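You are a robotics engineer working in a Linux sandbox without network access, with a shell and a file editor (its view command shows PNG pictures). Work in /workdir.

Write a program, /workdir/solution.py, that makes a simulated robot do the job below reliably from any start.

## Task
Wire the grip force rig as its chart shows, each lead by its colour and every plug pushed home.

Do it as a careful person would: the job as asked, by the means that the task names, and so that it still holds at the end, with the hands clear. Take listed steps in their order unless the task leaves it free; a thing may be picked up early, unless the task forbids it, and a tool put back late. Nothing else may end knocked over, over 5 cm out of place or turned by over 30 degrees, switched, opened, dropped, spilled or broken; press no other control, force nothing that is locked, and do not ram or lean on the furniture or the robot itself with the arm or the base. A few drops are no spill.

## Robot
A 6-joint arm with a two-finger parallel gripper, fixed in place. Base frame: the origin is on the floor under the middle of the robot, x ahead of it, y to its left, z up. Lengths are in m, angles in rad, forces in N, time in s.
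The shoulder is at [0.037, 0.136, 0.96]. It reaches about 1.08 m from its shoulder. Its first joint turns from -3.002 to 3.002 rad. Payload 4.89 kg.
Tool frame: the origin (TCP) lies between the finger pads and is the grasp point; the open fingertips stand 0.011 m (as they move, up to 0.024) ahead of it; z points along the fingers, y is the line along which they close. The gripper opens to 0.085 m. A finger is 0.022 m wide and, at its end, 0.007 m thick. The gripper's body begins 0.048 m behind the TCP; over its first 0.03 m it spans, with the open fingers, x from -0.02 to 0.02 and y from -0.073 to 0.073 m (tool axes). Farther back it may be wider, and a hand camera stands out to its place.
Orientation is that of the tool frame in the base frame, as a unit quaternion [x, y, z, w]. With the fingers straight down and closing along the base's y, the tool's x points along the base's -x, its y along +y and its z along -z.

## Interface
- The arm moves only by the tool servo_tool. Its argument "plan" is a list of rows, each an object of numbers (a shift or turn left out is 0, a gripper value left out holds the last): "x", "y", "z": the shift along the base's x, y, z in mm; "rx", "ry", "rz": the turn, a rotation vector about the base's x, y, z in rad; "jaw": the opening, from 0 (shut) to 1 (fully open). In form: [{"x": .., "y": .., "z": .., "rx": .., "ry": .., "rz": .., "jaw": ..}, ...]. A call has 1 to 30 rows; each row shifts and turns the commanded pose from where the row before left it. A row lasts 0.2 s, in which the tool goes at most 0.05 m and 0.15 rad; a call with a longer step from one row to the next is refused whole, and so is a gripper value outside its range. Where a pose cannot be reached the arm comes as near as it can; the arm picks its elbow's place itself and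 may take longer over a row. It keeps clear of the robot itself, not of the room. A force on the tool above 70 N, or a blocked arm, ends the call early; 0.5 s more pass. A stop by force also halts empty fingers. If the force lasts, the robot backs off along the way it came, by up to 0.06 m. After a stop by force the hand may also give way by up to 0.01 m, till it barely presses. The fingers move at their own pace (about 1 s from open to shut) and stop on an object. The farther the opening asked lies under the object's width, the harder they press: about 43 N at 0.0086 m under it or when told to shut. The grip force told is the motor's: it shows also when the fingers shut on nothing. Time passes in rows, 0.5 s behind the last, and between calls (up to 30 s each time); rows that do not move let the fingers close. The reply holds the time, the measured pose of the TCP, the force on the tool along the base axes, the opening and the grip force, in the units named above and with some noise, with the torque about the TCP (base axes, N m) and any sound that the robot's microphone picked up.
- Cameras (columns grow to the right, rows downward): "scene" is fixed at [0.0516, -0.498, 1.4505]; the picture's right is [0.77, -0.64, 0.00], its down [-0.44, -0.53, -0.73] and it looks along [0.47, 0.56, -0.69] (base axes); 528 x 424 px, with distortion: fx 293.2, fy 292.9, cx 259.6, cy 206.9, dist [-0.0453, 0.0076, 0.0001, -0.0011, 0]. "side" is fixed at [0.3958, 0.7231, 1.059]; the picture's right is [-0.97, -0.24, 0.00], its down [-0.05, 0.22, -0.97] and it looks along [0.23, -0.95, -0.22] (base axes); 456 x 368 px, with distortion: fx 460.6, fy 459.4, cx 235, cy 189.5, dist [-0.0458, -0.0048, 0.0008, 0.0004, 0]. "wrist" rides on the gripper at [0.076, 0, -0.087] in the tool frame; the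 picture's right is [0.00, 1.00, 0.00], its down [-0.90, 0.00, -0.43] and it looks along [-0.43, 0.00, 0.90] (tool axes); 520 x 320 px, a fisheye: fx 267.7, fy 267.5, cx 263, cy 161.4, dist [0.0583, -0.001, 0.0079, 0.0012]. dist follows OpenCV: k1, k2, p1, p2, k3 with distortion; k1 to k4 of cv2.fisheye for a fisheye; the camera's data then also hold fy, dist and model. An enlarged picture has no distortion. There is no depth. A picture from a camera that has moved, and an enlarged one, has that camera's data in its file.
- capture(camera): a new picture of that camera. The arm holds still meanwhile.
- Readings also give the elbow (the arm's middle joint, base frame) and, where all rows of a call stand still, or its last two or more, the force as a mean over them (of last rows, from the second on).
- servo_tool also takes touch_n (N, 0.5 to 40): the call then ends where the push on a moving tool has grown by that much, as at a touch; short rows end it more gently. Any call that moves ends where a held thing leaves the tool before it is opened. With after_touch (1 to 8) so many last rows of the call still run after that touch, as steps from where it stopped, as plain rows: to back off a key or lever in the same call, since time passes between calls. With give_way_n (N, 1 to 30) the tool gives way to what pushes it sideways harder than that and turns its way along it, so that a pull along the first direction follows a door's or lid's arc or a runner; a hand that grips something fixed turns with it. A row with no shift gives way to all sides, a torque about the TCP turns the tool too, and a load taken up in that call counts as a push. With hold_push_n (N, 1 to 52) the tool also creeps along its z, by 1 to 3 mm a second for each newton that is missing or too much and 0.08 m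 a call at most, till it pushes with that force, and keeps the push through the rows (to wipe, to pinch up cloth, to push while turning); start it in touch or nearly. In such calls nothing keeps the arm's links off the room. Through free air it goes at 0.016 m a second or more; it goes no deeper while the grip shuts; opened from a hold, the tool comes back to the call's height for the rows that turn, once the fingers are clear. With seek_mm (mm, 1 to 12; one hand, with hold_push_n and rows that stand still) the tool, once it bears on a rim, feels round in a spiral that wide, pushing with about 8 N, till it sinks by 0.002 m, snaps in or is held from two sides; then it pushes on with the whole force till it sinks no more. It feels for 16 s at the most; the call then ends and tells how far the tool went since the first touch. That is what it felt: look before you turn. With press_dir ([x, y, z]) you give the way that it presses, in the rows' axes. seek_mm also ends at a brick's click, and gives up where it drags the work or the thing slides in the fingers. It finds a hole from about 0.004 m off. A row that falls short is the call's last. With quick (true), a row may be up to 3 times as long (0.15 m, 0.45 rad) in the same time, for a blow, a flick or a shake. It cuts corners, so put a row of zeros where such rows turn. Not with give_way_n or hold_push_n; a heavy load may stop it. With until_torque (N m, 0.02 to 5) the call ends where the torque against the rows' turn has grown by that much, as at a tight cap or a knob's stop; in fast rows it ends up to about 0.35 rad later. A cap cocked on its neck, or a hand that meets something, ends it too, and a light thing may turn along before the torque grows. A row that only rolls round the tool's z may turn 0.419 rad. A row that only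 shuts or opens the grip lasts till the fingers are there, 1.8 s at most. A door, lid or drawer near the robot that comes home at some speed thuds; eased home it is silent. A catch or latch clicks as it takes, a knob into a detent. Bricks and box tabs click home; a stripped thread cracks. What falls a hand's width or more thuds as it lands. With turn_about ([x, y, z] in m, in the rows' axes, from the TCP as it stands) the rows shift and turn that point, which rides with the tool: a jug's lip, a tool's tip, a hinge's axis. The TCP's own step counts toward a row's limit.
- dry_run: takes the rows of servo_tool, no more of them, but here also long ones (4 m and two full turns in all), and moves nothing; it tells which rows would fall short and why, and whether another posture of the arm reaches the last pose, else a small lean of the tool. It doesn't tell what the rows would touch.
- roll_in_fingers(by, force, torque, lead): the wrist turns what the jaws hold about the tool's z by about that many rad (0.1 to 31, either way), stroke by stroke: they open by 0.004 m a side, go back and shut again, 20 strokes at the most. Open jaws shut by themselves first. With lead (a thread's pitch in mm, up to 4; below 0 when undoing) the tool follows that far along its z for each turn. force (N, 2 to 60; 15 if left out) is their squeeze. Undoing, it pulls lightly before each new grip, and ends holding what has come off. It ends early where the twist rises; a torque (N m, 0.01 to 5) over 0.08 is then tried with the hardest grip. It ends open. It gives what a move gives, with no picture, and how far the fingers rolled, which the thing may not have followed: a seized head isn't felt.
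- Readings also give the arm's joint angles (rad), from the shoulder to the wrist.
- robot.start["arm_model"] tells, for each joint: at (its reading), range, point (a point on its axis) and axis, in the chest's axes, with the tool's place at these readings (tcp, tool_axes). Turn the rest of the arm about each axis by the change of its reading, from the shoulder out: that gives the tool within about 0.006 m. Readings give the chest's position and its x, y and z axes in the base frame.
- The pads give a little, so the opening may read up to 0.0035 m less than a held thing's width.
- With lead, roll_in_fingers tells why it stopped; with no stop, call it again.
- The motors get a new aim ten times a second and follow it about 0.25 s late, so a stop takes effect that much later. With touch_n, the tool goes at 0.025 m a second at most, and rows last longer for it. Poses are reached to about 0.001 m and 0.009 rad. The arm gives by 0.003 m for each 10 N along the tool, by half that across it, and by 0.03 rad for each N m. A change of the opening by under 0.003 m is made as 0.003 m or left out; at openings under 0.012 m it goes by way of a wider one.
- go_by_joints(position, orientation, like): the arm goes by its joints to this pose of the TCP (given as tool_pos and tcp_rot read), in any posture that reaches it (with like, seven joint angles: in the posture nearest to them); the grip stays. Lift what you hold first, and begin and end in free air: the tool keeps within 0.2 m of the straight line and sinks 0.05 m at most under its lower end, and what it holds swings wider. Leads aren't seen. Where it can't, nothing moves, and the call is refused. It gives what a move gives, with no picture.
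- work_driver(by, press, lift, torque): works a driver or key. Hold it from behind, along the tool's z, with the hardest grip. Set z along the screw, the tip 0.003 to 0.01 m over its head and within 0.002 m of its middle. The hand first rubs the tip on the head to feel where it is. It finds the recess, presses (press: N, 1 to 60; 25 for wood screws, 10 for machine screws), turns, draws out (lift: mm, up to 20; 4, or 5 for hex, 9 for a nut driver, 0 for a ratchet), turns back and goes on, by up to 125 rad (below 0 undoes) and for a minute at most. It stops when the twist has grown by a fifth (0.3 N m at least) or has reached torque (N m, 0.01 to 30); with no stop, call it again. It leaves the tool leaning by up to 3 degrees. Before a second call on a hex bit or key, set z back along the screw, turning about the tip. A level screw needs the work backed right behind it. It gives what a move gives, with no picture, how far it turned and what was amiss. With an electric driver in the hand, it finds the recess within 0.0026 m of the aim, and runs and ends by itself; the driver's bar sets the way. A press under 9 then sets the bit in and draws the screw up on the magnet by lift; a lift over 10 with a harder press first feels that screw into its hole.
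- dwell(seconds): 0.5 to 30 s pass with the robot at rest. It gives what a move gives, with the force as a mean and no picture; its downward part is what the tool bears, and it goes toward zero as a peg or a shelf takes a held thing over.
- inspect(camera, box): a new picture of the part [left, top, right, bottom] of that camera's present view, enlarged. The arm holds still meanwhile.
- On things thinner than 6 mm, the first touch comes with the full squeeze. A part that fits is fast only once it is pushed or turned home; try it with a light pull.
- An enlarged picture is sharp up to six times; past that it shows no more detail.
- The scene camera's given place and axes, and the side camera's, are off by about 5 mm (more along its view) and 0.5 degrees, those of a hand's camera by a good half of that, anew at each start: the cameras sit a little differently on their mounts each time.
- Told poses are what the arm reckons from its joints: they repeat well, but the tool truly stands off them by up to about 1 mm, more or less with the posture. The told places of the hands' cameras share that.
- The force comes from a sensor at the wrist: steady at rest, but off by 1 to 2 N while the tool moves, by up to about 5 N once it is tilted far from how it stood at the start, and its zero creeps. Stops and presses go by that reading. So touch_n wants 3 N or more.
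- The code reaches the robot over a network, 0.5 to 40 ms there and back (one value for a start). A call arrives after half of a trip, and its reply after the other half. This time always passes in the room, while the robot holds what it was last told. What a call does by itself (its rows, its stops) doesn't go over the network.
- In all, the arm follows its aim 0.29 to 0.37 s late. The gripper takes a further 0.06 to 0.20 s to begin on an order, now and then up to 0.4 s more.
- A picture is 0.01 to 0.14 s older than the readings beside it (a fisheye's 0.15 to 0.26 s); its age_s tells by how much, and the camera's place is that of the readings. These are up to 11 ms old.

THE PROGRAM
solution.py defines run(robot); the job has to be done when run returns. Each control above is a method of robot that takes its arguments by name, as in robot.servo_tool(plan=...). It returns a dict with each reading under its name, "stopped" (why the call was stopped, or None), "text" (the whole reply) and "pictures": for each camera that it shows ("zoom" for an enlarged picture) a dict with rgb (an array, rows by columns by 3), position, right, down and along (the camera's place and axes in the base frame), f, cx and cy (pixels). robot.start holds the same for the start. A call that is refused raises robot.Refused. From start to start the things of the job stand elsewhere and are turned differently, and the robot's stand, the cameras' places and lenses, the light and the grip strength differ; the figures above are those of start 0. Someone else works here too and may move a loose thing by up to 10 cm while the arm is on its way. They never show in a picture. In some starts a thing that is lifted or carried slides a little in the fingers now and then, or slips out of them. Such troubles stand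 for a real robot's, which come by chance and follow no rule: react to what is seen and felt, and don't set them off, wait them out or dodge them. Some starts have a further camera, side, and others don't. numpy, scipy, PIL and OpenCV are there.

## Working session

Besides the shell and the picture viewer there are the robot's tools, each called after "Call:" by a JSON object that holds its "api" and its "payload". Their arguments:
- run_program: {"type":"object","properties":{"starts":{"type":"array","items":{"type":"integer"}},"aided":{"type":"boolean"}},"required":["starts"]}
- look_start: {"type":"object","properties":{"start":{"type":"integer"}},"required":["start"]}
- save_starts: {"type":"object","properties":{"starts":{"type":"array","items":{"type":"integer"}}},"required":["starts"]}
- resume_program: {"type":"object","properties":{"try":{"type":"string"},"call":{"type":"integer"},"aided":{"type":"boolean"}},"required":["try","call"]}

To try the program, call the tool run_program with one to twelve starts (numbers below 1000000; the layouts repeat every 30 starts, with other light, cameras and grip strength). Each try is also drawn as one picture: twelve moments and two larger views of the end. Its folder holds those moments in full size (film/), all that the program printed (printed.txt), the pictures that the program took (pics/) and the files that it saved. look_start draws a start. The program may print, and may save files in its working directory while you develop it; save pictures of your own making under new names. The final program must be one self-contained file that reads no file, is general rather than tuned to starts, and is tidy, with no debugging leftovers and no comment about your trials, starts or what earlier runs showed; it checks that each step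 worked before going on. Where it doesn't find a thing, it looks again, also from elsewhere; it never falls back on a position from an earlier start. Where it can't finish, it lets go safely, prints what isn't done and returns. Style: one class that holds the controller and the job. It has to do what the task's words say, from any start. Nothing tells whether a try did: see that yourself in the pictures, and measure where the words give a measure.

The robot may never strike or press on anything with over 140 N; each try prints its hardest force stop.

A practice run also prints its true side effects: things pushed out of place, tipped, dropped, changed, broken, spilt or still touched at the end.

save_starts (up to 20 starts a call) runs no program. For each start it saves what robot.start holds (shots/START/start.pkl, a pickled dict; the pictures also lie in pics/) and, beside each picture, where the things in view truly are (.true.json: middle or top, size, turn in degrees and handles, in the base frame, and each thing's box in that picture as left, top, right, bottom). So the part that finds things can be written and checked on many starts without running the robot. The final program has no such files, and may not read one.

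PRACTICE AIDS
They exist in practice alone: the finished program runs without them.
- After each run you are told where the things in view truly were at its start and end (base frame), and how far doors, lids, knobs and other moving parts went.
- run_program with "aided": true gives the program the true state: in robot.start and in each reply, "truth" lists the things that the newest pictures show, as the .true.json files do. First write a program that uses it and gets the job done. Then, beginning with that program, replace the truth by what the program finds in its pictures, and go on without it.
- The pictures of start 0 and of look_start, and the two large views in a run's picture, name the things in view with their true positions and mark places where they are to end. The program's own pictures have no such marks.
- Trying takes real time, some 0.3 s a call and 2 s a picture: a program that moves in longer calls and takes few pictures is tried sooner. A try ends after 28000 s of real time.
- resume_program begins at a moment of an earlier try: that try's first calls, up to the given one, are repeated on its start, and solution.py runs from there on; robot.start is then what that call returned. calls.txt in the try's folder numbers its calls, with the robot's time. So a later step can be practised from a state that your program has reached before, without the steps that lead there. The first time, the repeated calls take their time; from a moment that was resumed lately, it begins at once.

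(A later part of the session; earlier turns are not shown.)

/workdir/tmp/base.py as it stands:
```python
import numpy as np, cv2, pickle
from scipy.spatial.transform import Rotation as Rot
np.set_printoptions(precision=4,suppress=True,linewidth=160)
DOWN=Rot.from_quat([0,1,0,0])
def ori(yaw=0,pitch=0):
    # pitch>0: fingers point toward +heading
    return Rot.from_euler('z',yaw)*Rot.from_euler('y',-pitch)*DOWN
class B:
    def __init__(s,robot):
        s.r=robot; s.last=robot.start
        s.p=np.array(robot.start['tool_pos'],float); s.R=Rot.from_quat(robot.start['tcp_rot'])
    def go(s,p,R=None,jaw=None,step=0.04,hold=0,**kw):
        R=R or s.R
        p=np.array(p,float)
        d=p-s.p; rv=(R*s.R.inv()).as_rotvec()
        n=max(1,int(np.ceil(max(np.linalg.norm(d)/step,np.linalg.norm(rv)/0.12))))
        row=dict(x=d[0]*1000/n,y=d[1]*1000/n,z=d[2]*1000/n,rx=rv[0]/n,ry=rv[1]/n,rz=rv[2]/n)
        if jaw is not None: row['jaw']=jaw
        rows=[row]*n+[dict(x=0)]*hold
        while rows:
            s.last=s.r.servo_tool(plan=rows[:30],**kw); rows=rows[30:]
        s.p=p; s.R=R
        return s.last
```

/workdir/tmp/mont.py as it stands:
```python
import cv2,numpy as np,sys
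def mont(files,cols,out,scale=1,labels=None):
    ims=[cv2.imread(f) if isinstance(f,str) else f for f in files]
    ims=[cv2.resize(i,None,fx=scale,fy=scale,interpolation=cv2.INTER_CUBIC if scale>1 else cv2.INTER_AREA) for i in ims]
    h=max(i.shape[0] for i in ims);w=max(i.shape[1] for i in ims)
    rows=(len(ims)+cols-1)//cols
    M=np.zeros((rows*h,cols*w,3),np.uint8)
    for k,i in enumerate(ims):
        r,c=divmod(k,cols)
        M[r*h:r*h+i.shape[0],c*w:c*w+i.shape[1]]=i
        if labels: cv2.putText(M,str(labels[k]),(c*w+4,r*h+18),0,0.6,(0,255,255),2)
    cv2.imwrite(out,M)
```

View /workdir/runs/004_start0/film.png

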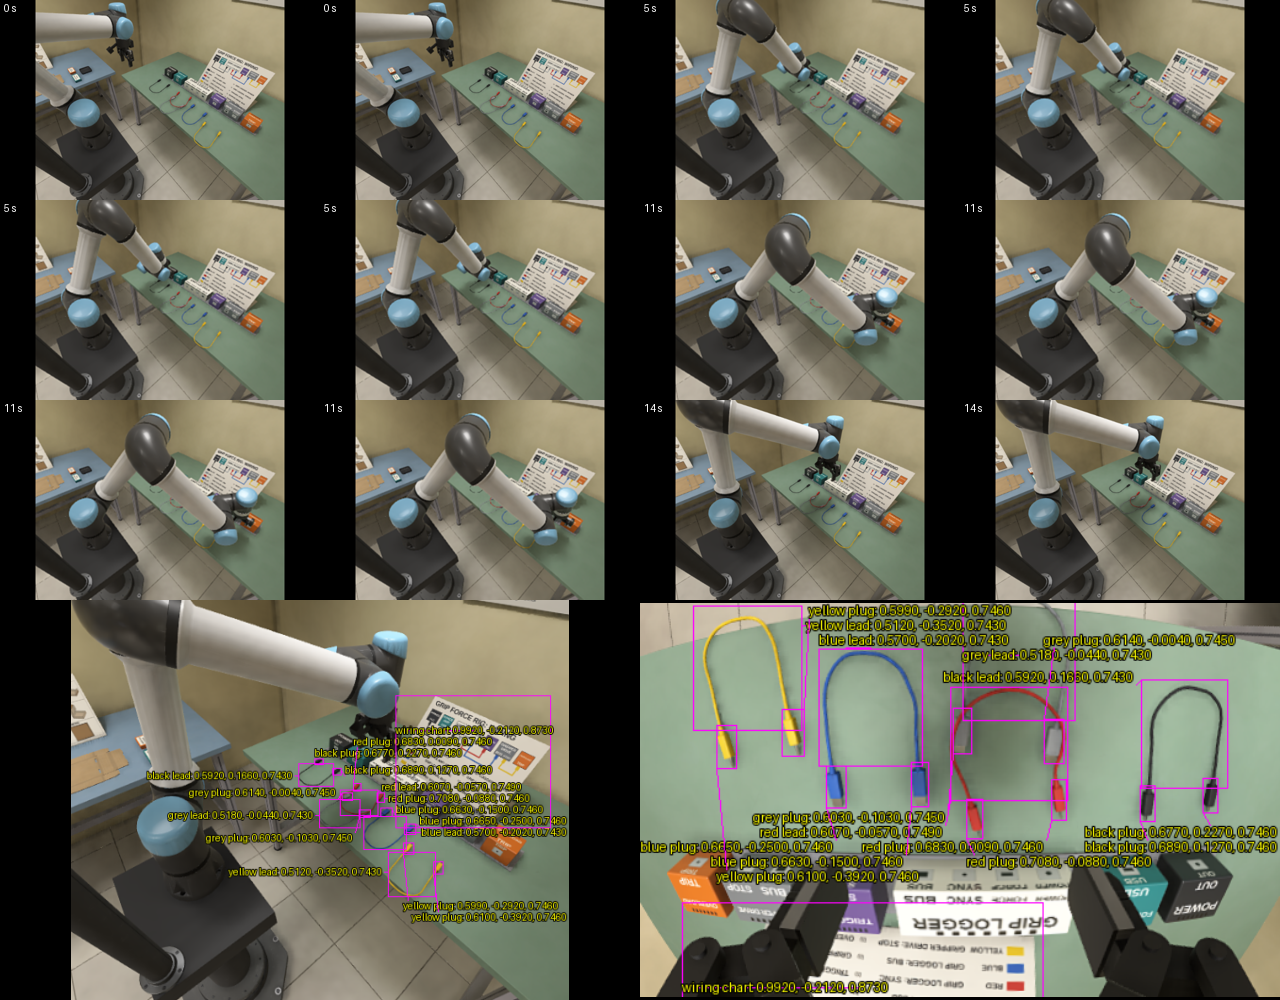

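```bash
cd /workdir; python3 -c "
import sys;sys.path.insert(0,'tmp')
from mont import *
P='runs/004_start0/pics/'
r=lambda n:cv2.rotate(cv2.imread(P+n+'.png'),cv2.ROTATE_180)
mont([cv2.imread(P+'001_zoom.png'),r('003_wrist'),r('004_zoom'),r('005_zoom')],2,'tmp/a.png',1.5)
mont([r(n) for n in '008_wrist 011_wrist 014_wrist 009_zoom 012_zoom 015_zoom 017_wrist 021_wrist 021_wrist 018_zoom 022_zoom'.split()],3,'tmp/b.png',1)
"
```

```text
(no output)
```

View /workdir/tmp/a.png

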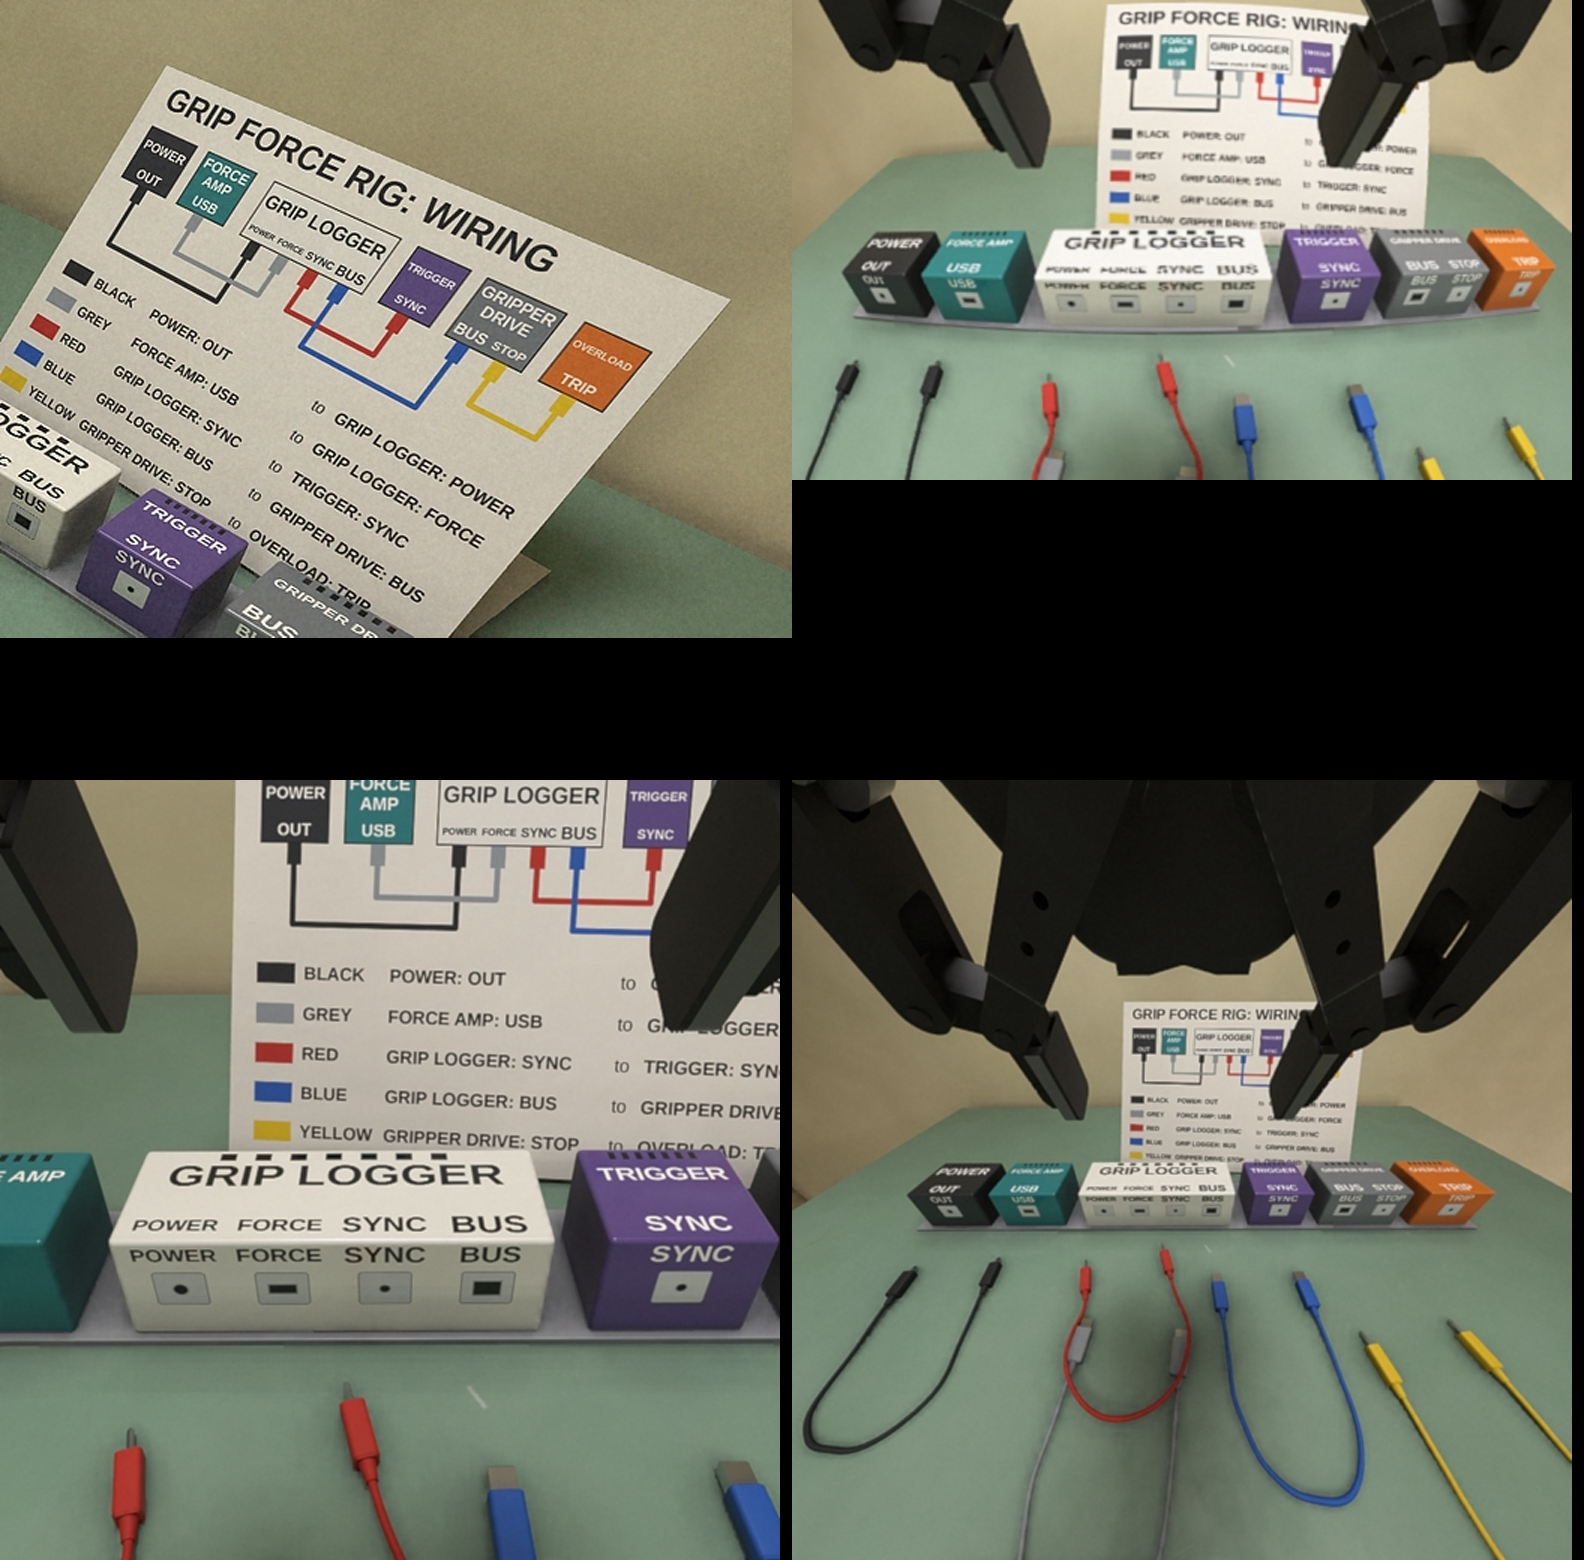

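View /workdir/tmp/b.png

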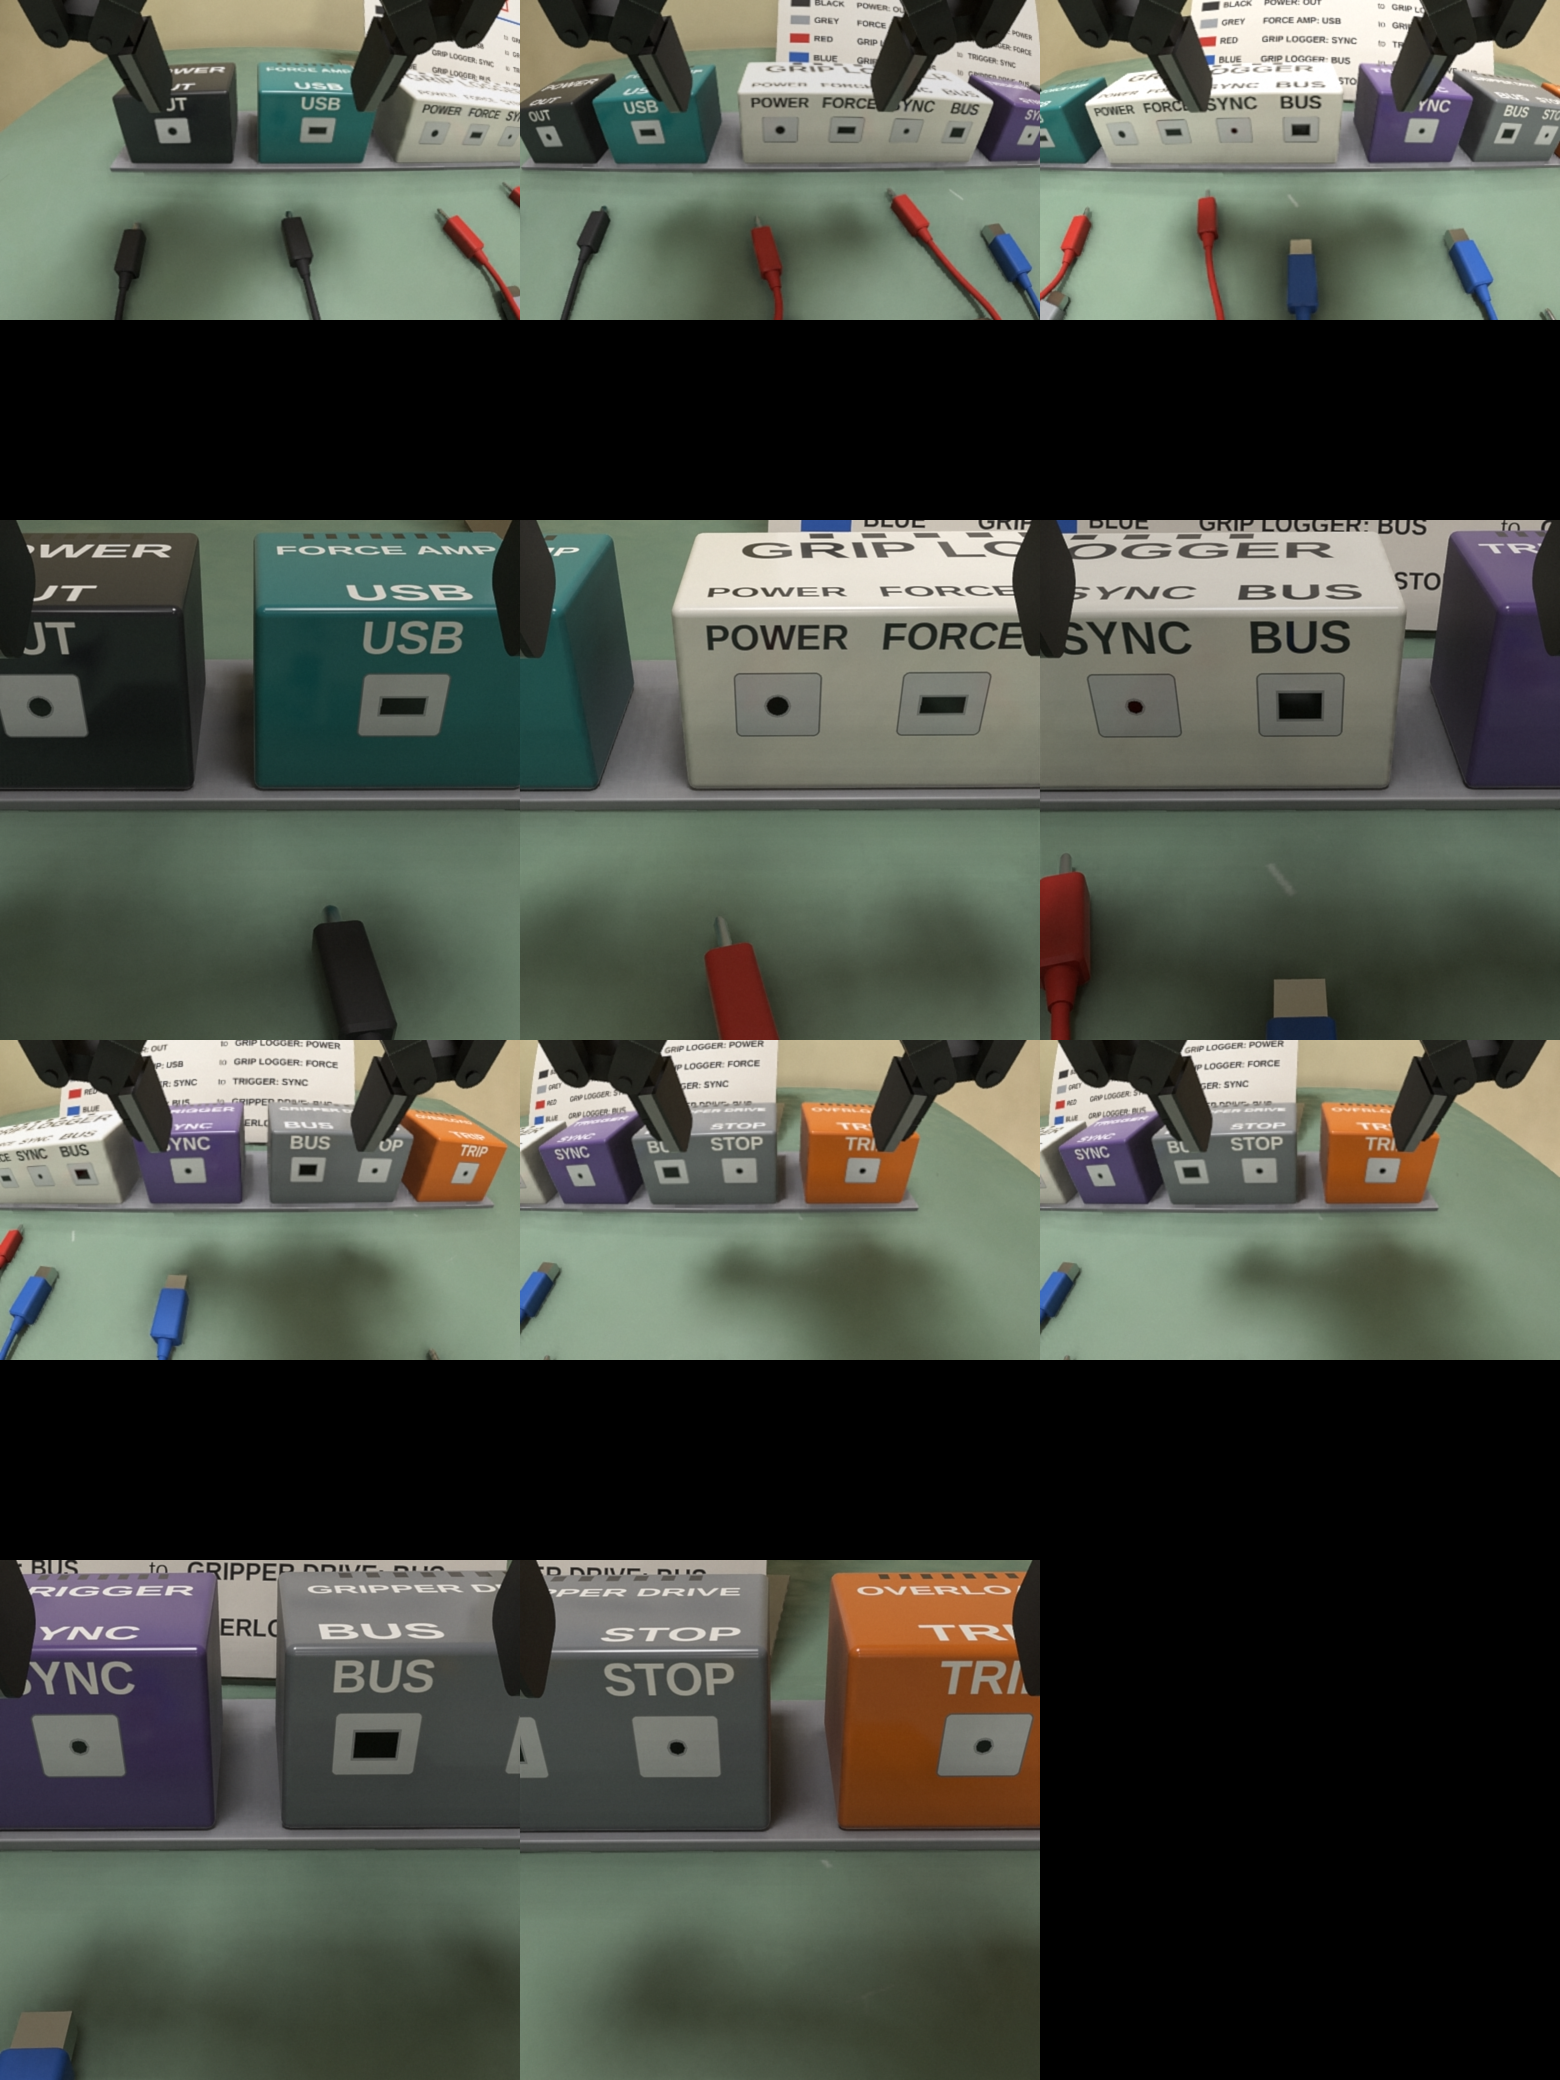

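```bash
cd /workdir; cat > tmp/cam.py <<'E'
import numpy as np, cv2, json
np.set_printoptions(precision=4,suppress=True,linewidth=160)
def load(path):
    d=json.load(open(path+'.json')); d['rgb']=cv2.imread(path+'.png')[...,::-1].copy()
    for k in ('position','right','down','along','dist'):
        if k in d: d[k]=np.array(d[k],float)
    return d
def project(d,P):
    P=np.asarray(P,float); A=np.array([d['right'],d['down'],d['along']])
    q=(P-d['position'])@A.T
    x=q[...,0]/q[...,2]; y=q[...,1]/q[...,2]
    m=d.get('model')
    if m=='fisheye':
        r=np.hypot(q[...,0],q[...,1])+1e-12; t=np.arctan2(r,q[...,2]); k=d['dist']
        td=t*(1+k[0]*t**2+k[1]*t**4+k[2]*t**6+k[3]*t**8); x=q[...,0]/r*td; y=q[...,1]/r*td
    elif m=='radial':
        k=d['dist']; r2=x*x+y*y; s=1+k[0]*r2+k[1]*r2**2+k[4]*r2**3
        x,y=x*s+2*k[2]*x*y+k[3]*(r2+2*x*x),y*s+k[2]*(r2+2*y*y)+2*k[3]*x*y
    return np.stack([d['cx']+d['f']*x,d['cy']+d.get('fy',d['f'])*y],-1)
def ray(d,uv):
    x=(uv[0]-d['cx'])/d['f']; y=(uv[1]-d['cy'])/d.get('fy',d['f'])
    if d.get('model')=='fisheye':
        td=np.hypot(x,y); t=td; k=d['dist']
        for _ in range(20): t=td/(1+k[0]*t**2+k[1]*t**4+k[2]*t**6+k[3]*t**8)
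        v=np.array([x/td*np.sin(t),y/td*np.sin(t),np.cos(t)])
    else: v=np.array([x,y,1])
    v=v@np.array([d['right'],d['down'],d['along']]); return v/np.linalg.norm(v)
def tri(obs):
    A=np.zeros((3,3));b=np.zeros(3)
    for d,uv in obs:
        v=ray(d,uv);M=np.eye(3)-np.outer(v,v);A+=M;b+=M@d['position']
    return np.linalg.solve(A,b)
def rect(d,o,u,v,ur,vr,res):
    U,V=np.meshgrid(np.arange(*ur,res),np.arange(*vr,res))
    P=np.array(o)+U[...,None]*np.array(u)+V[...,None]*np.array(v)
    uv=project(d,P).astype(np.float32)
    return cv2.remap(d['rgb'],uv[...,0],uv[...,1],cv2.INTER_LINEAR)
E
python3 - <<'E'
import sys;sys.path.insert(0,'tmp')
from cam import *
P='runs/004_start0/pics/'
def L(n): return load(P+n)
def rot(d,u,v): return (d['rgb'].shape[1]-1-u,d['rgb'].shape[0]-1-v)
a,b,c,e,f=[L(n) for n in '008_wrist 011_wrist 014_wrist 017_wrist 021_wrist'.split()]
S=[[(a,172,131),(b,546-520,134)],[(a,317,130),(b,647-520,132)],[(a,434,133),(b,780-520,130),(c,1121-1040,134)],[(b,846-520,130),(c,1173-1040,132)],[(b,906-520,131),(c,1234-1040,131)],[(b,957-520,132),(c,1300-1040,129),(e,82,134)],[(c,1421-1040,131),(e,188,131),(f,580-520,135)],[(c,1507-1040,133),(e,308,129),(f,671-520,131)],[(e,374,131),(f,739-520,131)],[(e,461,133),(f,862-520,131)]]
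X=np.array([tri([(d,rot(d,u,v)) for d,u,v in o]) for o in S]);print(X);print(np.linalg.norm(np.diff(X,axis=0),axis=1))
E
cat tmp/base.py > solution.py; cat >> solution.py <<'E'
def run(robot):
    b=B(robot)
    r=b.go([0.62,-0.15,1.02],ori(0,0.5),hold=2)
    r=robot.capture(camera='wrist')
    r=robot.inspect(camera='wrist',box=[120,130,400,320])
    r=b.go([0.62,-0.15,1.02],ori(0,0.15),hold=2)
    r=robot.capture(camera='wrist')
    for y in (0.1,-0.15,-0.4):
        r=b.go([0.70,y,0.93],ori(0,0.0),hold=2)
        r=robot.capture(camera='wrist')
    r=b.go([0.75,-0.15,0.97],ori(0,0.9),hold=2)
    r=robot.inspect(camera='wrist',box=[130,30,390,290])
    for t in r['truth']['things'] if isinstance(r['truth'],dict) else r['truth']:
        if 'plug' not in t['name'] and 'lead' not in t['name']: print(t)
E
```

```text
[[ 0.7614  0.2138  0.7812]
 [ 0.7646  0.1037  0.7787]
 [ 0.7637 -0.0022  0.7793]
 [ 0.7627 -0.0531  0.78  ]
 [ 0.7629 -0.1035  0.7799]
 [ 0.7627 -0.1534  0.7805]
 [ 0.7621 -0.2487  0.7802]
 [ 0.7625 -0.3387  0.7812]
 [ 0.7618 -0.3922  0.7803]
 [ 0.7687 -0.4875  0.777 ]]
[0.1102 0.1059 0.0509 0.0503 0.05   0.0953 0.09   0.0535 0.0957]
```

Call:
{"api": "run_program", "payload": {"starts": [1,2,3,4,5,6], "aided": true}}

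```text
start 1: the program ran to its end; ended at 15 s after 13 calls; force stops 0; side effects: none; picture: runs/005_start1/film.png
truly, at the start (base frame, m): black lead middle [0.695, 0.205, 0.743]; black plug middle [0.798, 0.224, 0.746], turned -108.0 degrees; black plug middle [0.767, 0.129, 0.746], turned -108.0 degrees; grey lead middle [0.709, 0.04, 0.743]; grey plug middle [0.809, 0.069, 0.745], turned -103.0 degrees; grey plug middle [0.787, -0.029, 0.745], turned -103.0 degrees; red lead middle [0.644, -0.106, 0.743]; red plug middle [0.747, -0.082, 0.746], turned -105.0 degrees; red plug middle [0.722, -0.179, 0.746], turned -105.0 degrees; blue lead middle [0.682, -0.342, 0.743]; blue plug middle [0.741, -0.254, 0.746], turned -62.0 degrees; blue plug middle [0.788, -0.342, 0.746], turned -62.0 degrees; yellow lead middle [0.619, -0.38, 0.744]; yellow plug middle [0.699, -0.311, 0.746], turned -77.0 degrees; yellow plug middle [0.721, -0.409, 0.746], turned -78.0 degrees
truly, at the end (base frame, m): black lead middle [0.695, 0.205, 0.743]; black plug middle [0.798, 0.224, 0.746], turned -108.0 degrees; black plug middle [0.767, 0.129, 0.746], turned -108.0 degrees; grey lead middle [0.709, 0.04, 0.743]; grey plug middle [0.809, 0.069, 0.745], turned -103.0 degrees; grey plug middle [0.787, -0.029, 0.745], turned -103.0 degrees; red lead middle [0.644, -0.106, 0.743]; red plug middle [0.747, -0.082, 0.746], turned -105.0 degrees; red plug middle [0.722, -0.179, 0.746], turned -105.0 degrees; blue lead middle [0.682, -0.342, 0.743]; blue plug middle [0.741, -0.254, 0.746], turned -62.0 degrees; blue plug middle [0.788, -0.342, 0.746], turned -62.0 degrees; yellow lead middle [0.619, -0.38, 0.744]; yellow plug middle [0.699, -0.311, 0.746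], turned -77.0 degrees; yellow plug middle [0.721, -0.409, 0.746], turned -78.0 degrees; wiring chart middle [1.168, -0.061, 0.873], turned -95.0 degrees
{'name': 'wiring chart', 'centre': [1.168, -0.061, 0.873], 'size': [0.42, 0.193, 0.265], 'yaw': -95.0, 'tilt': 0, 'foot_top_z': [0.74, 1.005]}

start 2: the program ran to its end; ended at 15 s after 13 calls; force stops 0; side effects: none; picture: runs/005_start2/film.png
truly, at the start (base frame, m): black lead middle [0.658, 0.173, 0.743]; black plug middle [0.72, 0.256, 0.746], turned -65.0 degrees; black plug middle [0.762, 0.165, 0.746], turned -65.0 degrees; grey lead middle [0.593, -0.093, 0.743]; grey plug middle [0.683, -0.04, 0.745], turned -89.0 degrees; grey plug middle [0.685, -0.141, 0.745], turned -88.0 degrees; red lead middle [0.699, -0.149, 0.743]; red plug middle [0.786, -0.088, 0.746], turned -83.0 degrees; red plug middle [0.798, -0.188, 0.746], turned -83.0 degrees; blue lead middle [0.556, -0.263, 0.743]; blue plug middle [0.645, -0.206, 0.746], turned -86.0 degrees; blue plug middle [0.653, -0.305, 0.746], turned -85.0 degrees; yellow lead middle [0.692, -0.367, 0.743]; yellow plug middle [0.788, -0.322, 0.746], turned -93.0 degrees; yellow plug middle [0.783, -0.422, 0.746], turned -93.0 degrees
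truly, at the end (base frame, m): black lead middle [0.658, 0.173, 0.743]; black plug middle [0.72, 0.256, 0.746], turned -65.0 degrees; black plug middle [0.762, 0.165, 0.746], turned -65.0 degrees; grey lead middle [0.593, -0.093, 0.743]; grey plug middle [0.683, -0.04, 0.745], turned -89.0 degrees; grey plug middle [0.685, -0.141, 0.745], turned -88.0 degrees; red lead middle [0.699, -0.149, 0.743]; red plug middle [0.786, -0.088, 0.746], turned -83.0 degrees; red plug middle [0.798, -0.188, 0.746], turned -83.0 degrees; blue lead middle [0.556, -0.263, 0.743]; blue plug middle [0.645, -0.206, 0.746], turned -86.0 degrees; blue plug middle [0.653, -0.305, 0.746], turned -85.0 degrees; yellow lead middle [0.692, -0.367, 0.743]; yellow plug middle [0.788, -0.322, 0.746], turned -93.0 degrees; yellow plug middle [0.783, -0.422, 0.746], turned -93.0 degrees; wiring chart middle [1.061, -0.137, 0.873], turned -81.0 degrees
{'name': 'wiring chart', 'centre': [1.061, -0.137, 0.873], 'size': [0.42, 0.193, 0.265], 'yaw': -81.0, 'tilt': 0, 'foot_top_z': [0.74, 1.005]}

start 3: the program ran to its end; ended at 16 s after 13 calls; force stops 0; side effects: none; picture: runs/005_start3/film.png
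truly, at the start (base frame, m): black lead middle [0.505, 0.084, 0.743]; black plug middle [0.571, 0.165, 0.746], turned -68.0 degrees; black plug middle [0.609, 0.073, 0.746], turned -68.0 degrees; grey lead middle [0.62, -0.023, 0.743]; grey plug middle [0.709, 0.031, 0.745], turned -88.0 degrees; grey plug middle [0.713, -0.069, 0.745], turned -88.0 degrees; red lead middle [0.618, -0.234, 0.743]; red plug middle [0.676, -0.146, 0.746], turned -61.0 degrees; red plug middle [0.725, -0.234, 0.746], turned -61.0 degrees; blue lead middle [0.582, -0.356, 0.743]; blue plug middle [0.652, -0.287, 0.746], turned -76.0 degrees; blue plug middle [0.691, -0.372, 0.746], turned -75.0 degrees; yellow lead middle [0.626, -0.452, 0.743]; yellow plug middle [0.732, -0.445, 0.746], turned -115.0 degrees; yellow plug middle [0.691, -0.536, 0.746], turned -115.0 degrees
truly, at the end (base frame, m): black lead middle [0.505, 0.084, 0.743]; black plug middle [0.571, 0.165, 0.746], turned -68.0 degrees; black plug middle [0.609, 0.073, 0.746], turned -68.0 degrees; grey lead middle [0.62, -0.023, 0.743]; grey plug middle [0.709, 0.031, 0.745], turned -88.0 degrees; grey plug middle [0.713, -0.069, 0.745], turned -88.0 degrees; red lead middle [0.618, -0.234, 0.743]; red plug middle [0.676, -0.146, 0.746], turned -61.0 degrees; red plug middle [0.725, -0.234, 0.746], turned -61.0 degrees; blue lead middle [0.582, -0.356, 0.743]; blue plug middle [0.652, -0.287, 0.746], turned -76.0 degrees; blue plug middle [0.691, -0.372, 0.746], turned -75.0 degrees; yellow lead middle [0.626, -0.452, 0.743]; yellow plug middle [0.732, -0.445, 0.746], turned -115.0 degrees; yellow plug middle [0.691, -0.536, 0.746], turned -115.0 degrees; wiring chart middle [1.063, -0.162, 0.873], turned -87.0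 degrees
{'name': 'wiring chart', 'centre': [1.063, -0.162, 0.873], 'size': [0.42, 0.193, 0.265], 'yaw': -87.0, 'tilt': 0, 'foot_top_z': [0.74, 1.005]}

start 4: the program ran to its end; ended at 14 s after 13 calls; force stops 0; side effects: none; picture: runs/005_start4/film.png
truly, at the start (base frame, m): black lead middle [0.598, 0.129, 0.743]; black plug middle [0.68, 0.194, 0.746], turned -80.0 degrees; black plug middle [0.697, 0.095, 0.747], turned -81.0 degrees; grey lead middle [0.681, 0.097, 0.743]; grey plug middle [0.785, 0.11, 0.745], turned -112.0 degrees; grey plug middle [0.748, 0.017, 0.745], turned -112.0 degrees; red lead middle [0.718, -0.076, 0.743]; red plug middle [0.822, -0.057, 0.746], turned -107.0 degrees; red plug middle [0.793, -0.152, 0.746], turned -107.0 degrees; blue lead middle [0.662, -0.277, 0.743]; blue plug middle [0.713, -0.184, 0.746], turned -57.0 degrees; blue plug middle [0.767, -0.268, 0.746], turned -57.0 degrees; yellow lead middle [0.703, -0.388, 0.743]; yellow plug middle [0.806, -0.362, 0.746], turned -104.0 degrees; yellow plug middle [0.782, -0.459, 0.746], turned -104.0 degrees
truly, at the end (base frame, m): black lead middle [0.598, 0.129, 0.743]; black plug middle [0.68, 0.194, 0.746], turned -80.0 degrees; black plug middle [0.697, 0.095, 0.747], turned -81.0 degrees; grey lead middle [0.681, 0.097, 0.743]; grey plug middle [0.785, 0.11, 0.745], turned -112.0 degrees; grey plug middle [0.748, 0.017, 0.745], turned -112.0 degrees; red lead middle [0.718, -0.076, 0.743]; red plug middle [0.822, -0.057, 0.746], turned -107.0 degrees; red plug middle [0.793, -0.152, 0.746], turned -107.0 degrees; blue lead middle [0.662, -0.277, 0.743]; blue plug middle [0.713, -0.184, 0.746], turned -57.0 degrees; blue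 plug middle [0.767, -0.268, 0.746], turned -57.0 degrees; yellow lead middle [0.703, -0.388, 0.743]; yellow plug middle [0.806, -0.362, 0.746], turned -104.0 degrees; yellow plug middle [0.782, -0.459, 0.746], turned -104.0 degrees; wiring chart middle [1.135, -0.179, 0.873], turned -93.0 degrees
{'name': 'wiring chart', 'centre': [1.135, -0.179, 0.873], 'size': [0.42, 0.193, 0.265], 'yaw': -93.0, 'tilt': 0, 'foot_top_z': [0.74, 1.005]}

start 5: the program ran to its end; ended at 14 s after 13 calls; force stops 0; side effects: none; picture: runs/005_start5/film.png
truly, at the start (base frame, m): black lead middle [0.546, 0.169, 0.743]; black plug middle [0.614, 0.248, 0.746], turned -70.0 degrees; black plug middle [0.649, 0.154, 0.746], turned -70.0 degrees; grey lead middle [0.586, -0.105, 0.744]; grey plug middle [0.657, -0.029, 0.745], turned -72.0 degrees; grey plug middle [0.688, -0.124, 0.745], turned -72.0 degrees; red lead middle [0.625, -0.137, 0.743]; red plug middle [0.715, -0.081, 0.746], turned -86.0 degrees; red plug middle [0.722, -0.181, 0.746], turned -86.0 degrees; blue lead middle [0.571, -0.322, 0.743]; blue plug middle [0.651, -0.252, 0.746], turned -77.0 degrees; blue plug middle [0.673, -0.35, 0.746], turned -77.0 degrees; yellow lead middle [0.576, -0.482, 0.743]; yellow plug middle [0.648, -0.405, 0.746], turned -71.0 degrees; yellow plug middle [0.68, -0.499, 0.746], turned -71.0 degrees
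truly, at the end (base frame, m): black lead middle [0.546, 0.169, 0.743]; black plug middle [0.614, 0.248, 0.746], turned -70.0 degrees; black plug middle [0.649, 0.154, 0.746], turned -70.0 degrees; grey lead middle [0.586, -0.105, 0.744]; grey plug middle [0.657, -0.029, 0.745], turned -72.0 degrees; grey plug middle [0.688, -0.124, 0.745], turned -72.0 degrees; red lead middle [0.625, -0.137, 0.743]; red plug middle [0.715, -0.081, 0.746], turned -86.0 degrees; red plug middle [0.722, -0.181, 0.746], turned -86.0 degrees; blue lead middle [0.571, -0.322, 0.743]; blue plug middle [0.651, -0.252, 0.746], turned -77.0 degrees; blue plug middle [0.673, -0.35, 0.746], turned -77.0 degrees; yellow lead middle [0.576, -0.482, 0.743]; yellow plug middle [0.648, -0.405, 0.746], turned -71.0 degrees; yellow plug middle [0.68, -0.499, 0.746], turned -71.0 degrees; wiring chart middle [1.055, -0.103, 0.873], turned -79.0 degrees
{'name': 'wiring chart', 'centre': [1.055, -0.103, 0.873], 'size': [0.42, 0.193, 0.265], 'yaw': -79.0, 'tilt': 0, 'foot_top_z': [0.74, 1.005]}

start 6: the program ran to its end; ended at 14 s after 13 calls; force stops 0; side effects: none; picture: runs/005_start6/film.png
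truly, at the start (base frame, m): black lead middle [0.705, 0.13, 0.743]; black plug middle [0.793, 0.185, 0.746], turned -87.0 degrees; black plug middle [0.799, 0.085, 0.746], turned -87.0 degrees; grey lead middle [0.721, -0.031, 0.743]; grey plug middle [0.81, 0.023, 0.745], turned -87.0 degrees; grey plug middle [0.814, -0.076, 0.745], turned -87.0 degrees; red lead middle [0.728, -0.265, 0.743]; red plug middle [0.795, -0.183, 0.746], turned -67.0 degrees; red plug middle [0.834, -0.275, 0.746], turned -67.0 degrees; blue lead middle [0.607, -0.255, 0.743]; blue plug middle [0.685, -0.182, 0.746], turned -75.0 degrees; blue plug middle [0.711, -0.279, 0.746], turned -75.0 degrees; yellow lead middle [0.609, -0.436, 0.743]; yellow plug middle [0.715, -0.428, 0.746], turned -114.0 degrees; yellow plug middle [0.674, -0.52, 0.746], turned -114.0 degrees
truly, at the end (base frame, m): black lead middle [0.705, 0.13, 0.743]; black plug middle [0.793, 0.185, 0.746], turned -87.0 degrees; black plug middle [0.799, 0.085, 0.746], turned -87.0 degrees; grey lead middle [0.721, -0.031, 0.743]; grey plug middle [0.81, 0.023, 0.745], turned -87.0 degrees; grey plug middle [0.814, -0.076, 0.745], turned -87.0 degrees; red lead middle [0.728, -0.265, 0.743]; red plug middle [0.795, -0.183, 0.746], turned -67.0 degrees; red plug middle [0.834, -0.275, 0.746], turned -67.0 degrees; blue lead middle [0.607, -0.255, 0.743]; blue plug middle [0.685, -0.182, 0.746], turned -75.0 degrees; blue plug middle [0.711, -0.279, 0.746], turned -75.0 degrees; yellow lead middle [0.609, -0.436, 0.743]; yellow plug middle [0.715, -0.428, 0.746], turned -114.0 degrees; yellow plug middle [0.674, -0.52, 0.746], turned -114.0 degrees; wiring chart middle [1.118, -0.083, 0.873], turned -94.0 degrees
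{'name': 'wiring chart', 'centre': [1.118, -0.083, 0.873], 'size': [0.42, 0.193, 0.265], 'yaw': -94.0, 'tilt': 0, 'foot_top_z': [0.74, 1.005]}
```

```bash
cd /workdir; ls runs/005_start1/pics | grep png | tr '\n' ' '; python3 -c "
import sys,glob;sys.path.insert(0,'tmp')
from mont import *
r=lambda n:cv2.rotate(cv2.imread(n),cv2.ROTATE_180)
mont([r(sorted(glob.glob(f'runs/005_start{s}/pics/*zoom.png'))[-1])[:420] for s in range(1,7)],3,'tmp/a.png',1)
mont([r(sorted(glob.glob(f'runs/005_start{s}/pics/*wrist.png'))[k]) for k in (1,2) for s in range(1,7)],3,'tmp/b.png',1)
"
```

```text
000_scene.png 000_side.png 000_wrist.png 002_wrist.png 003_zoom.png 005_wrist.png 008_wrist.png 010_wrist.png 012_wrist.png 015_zoom.png 
```

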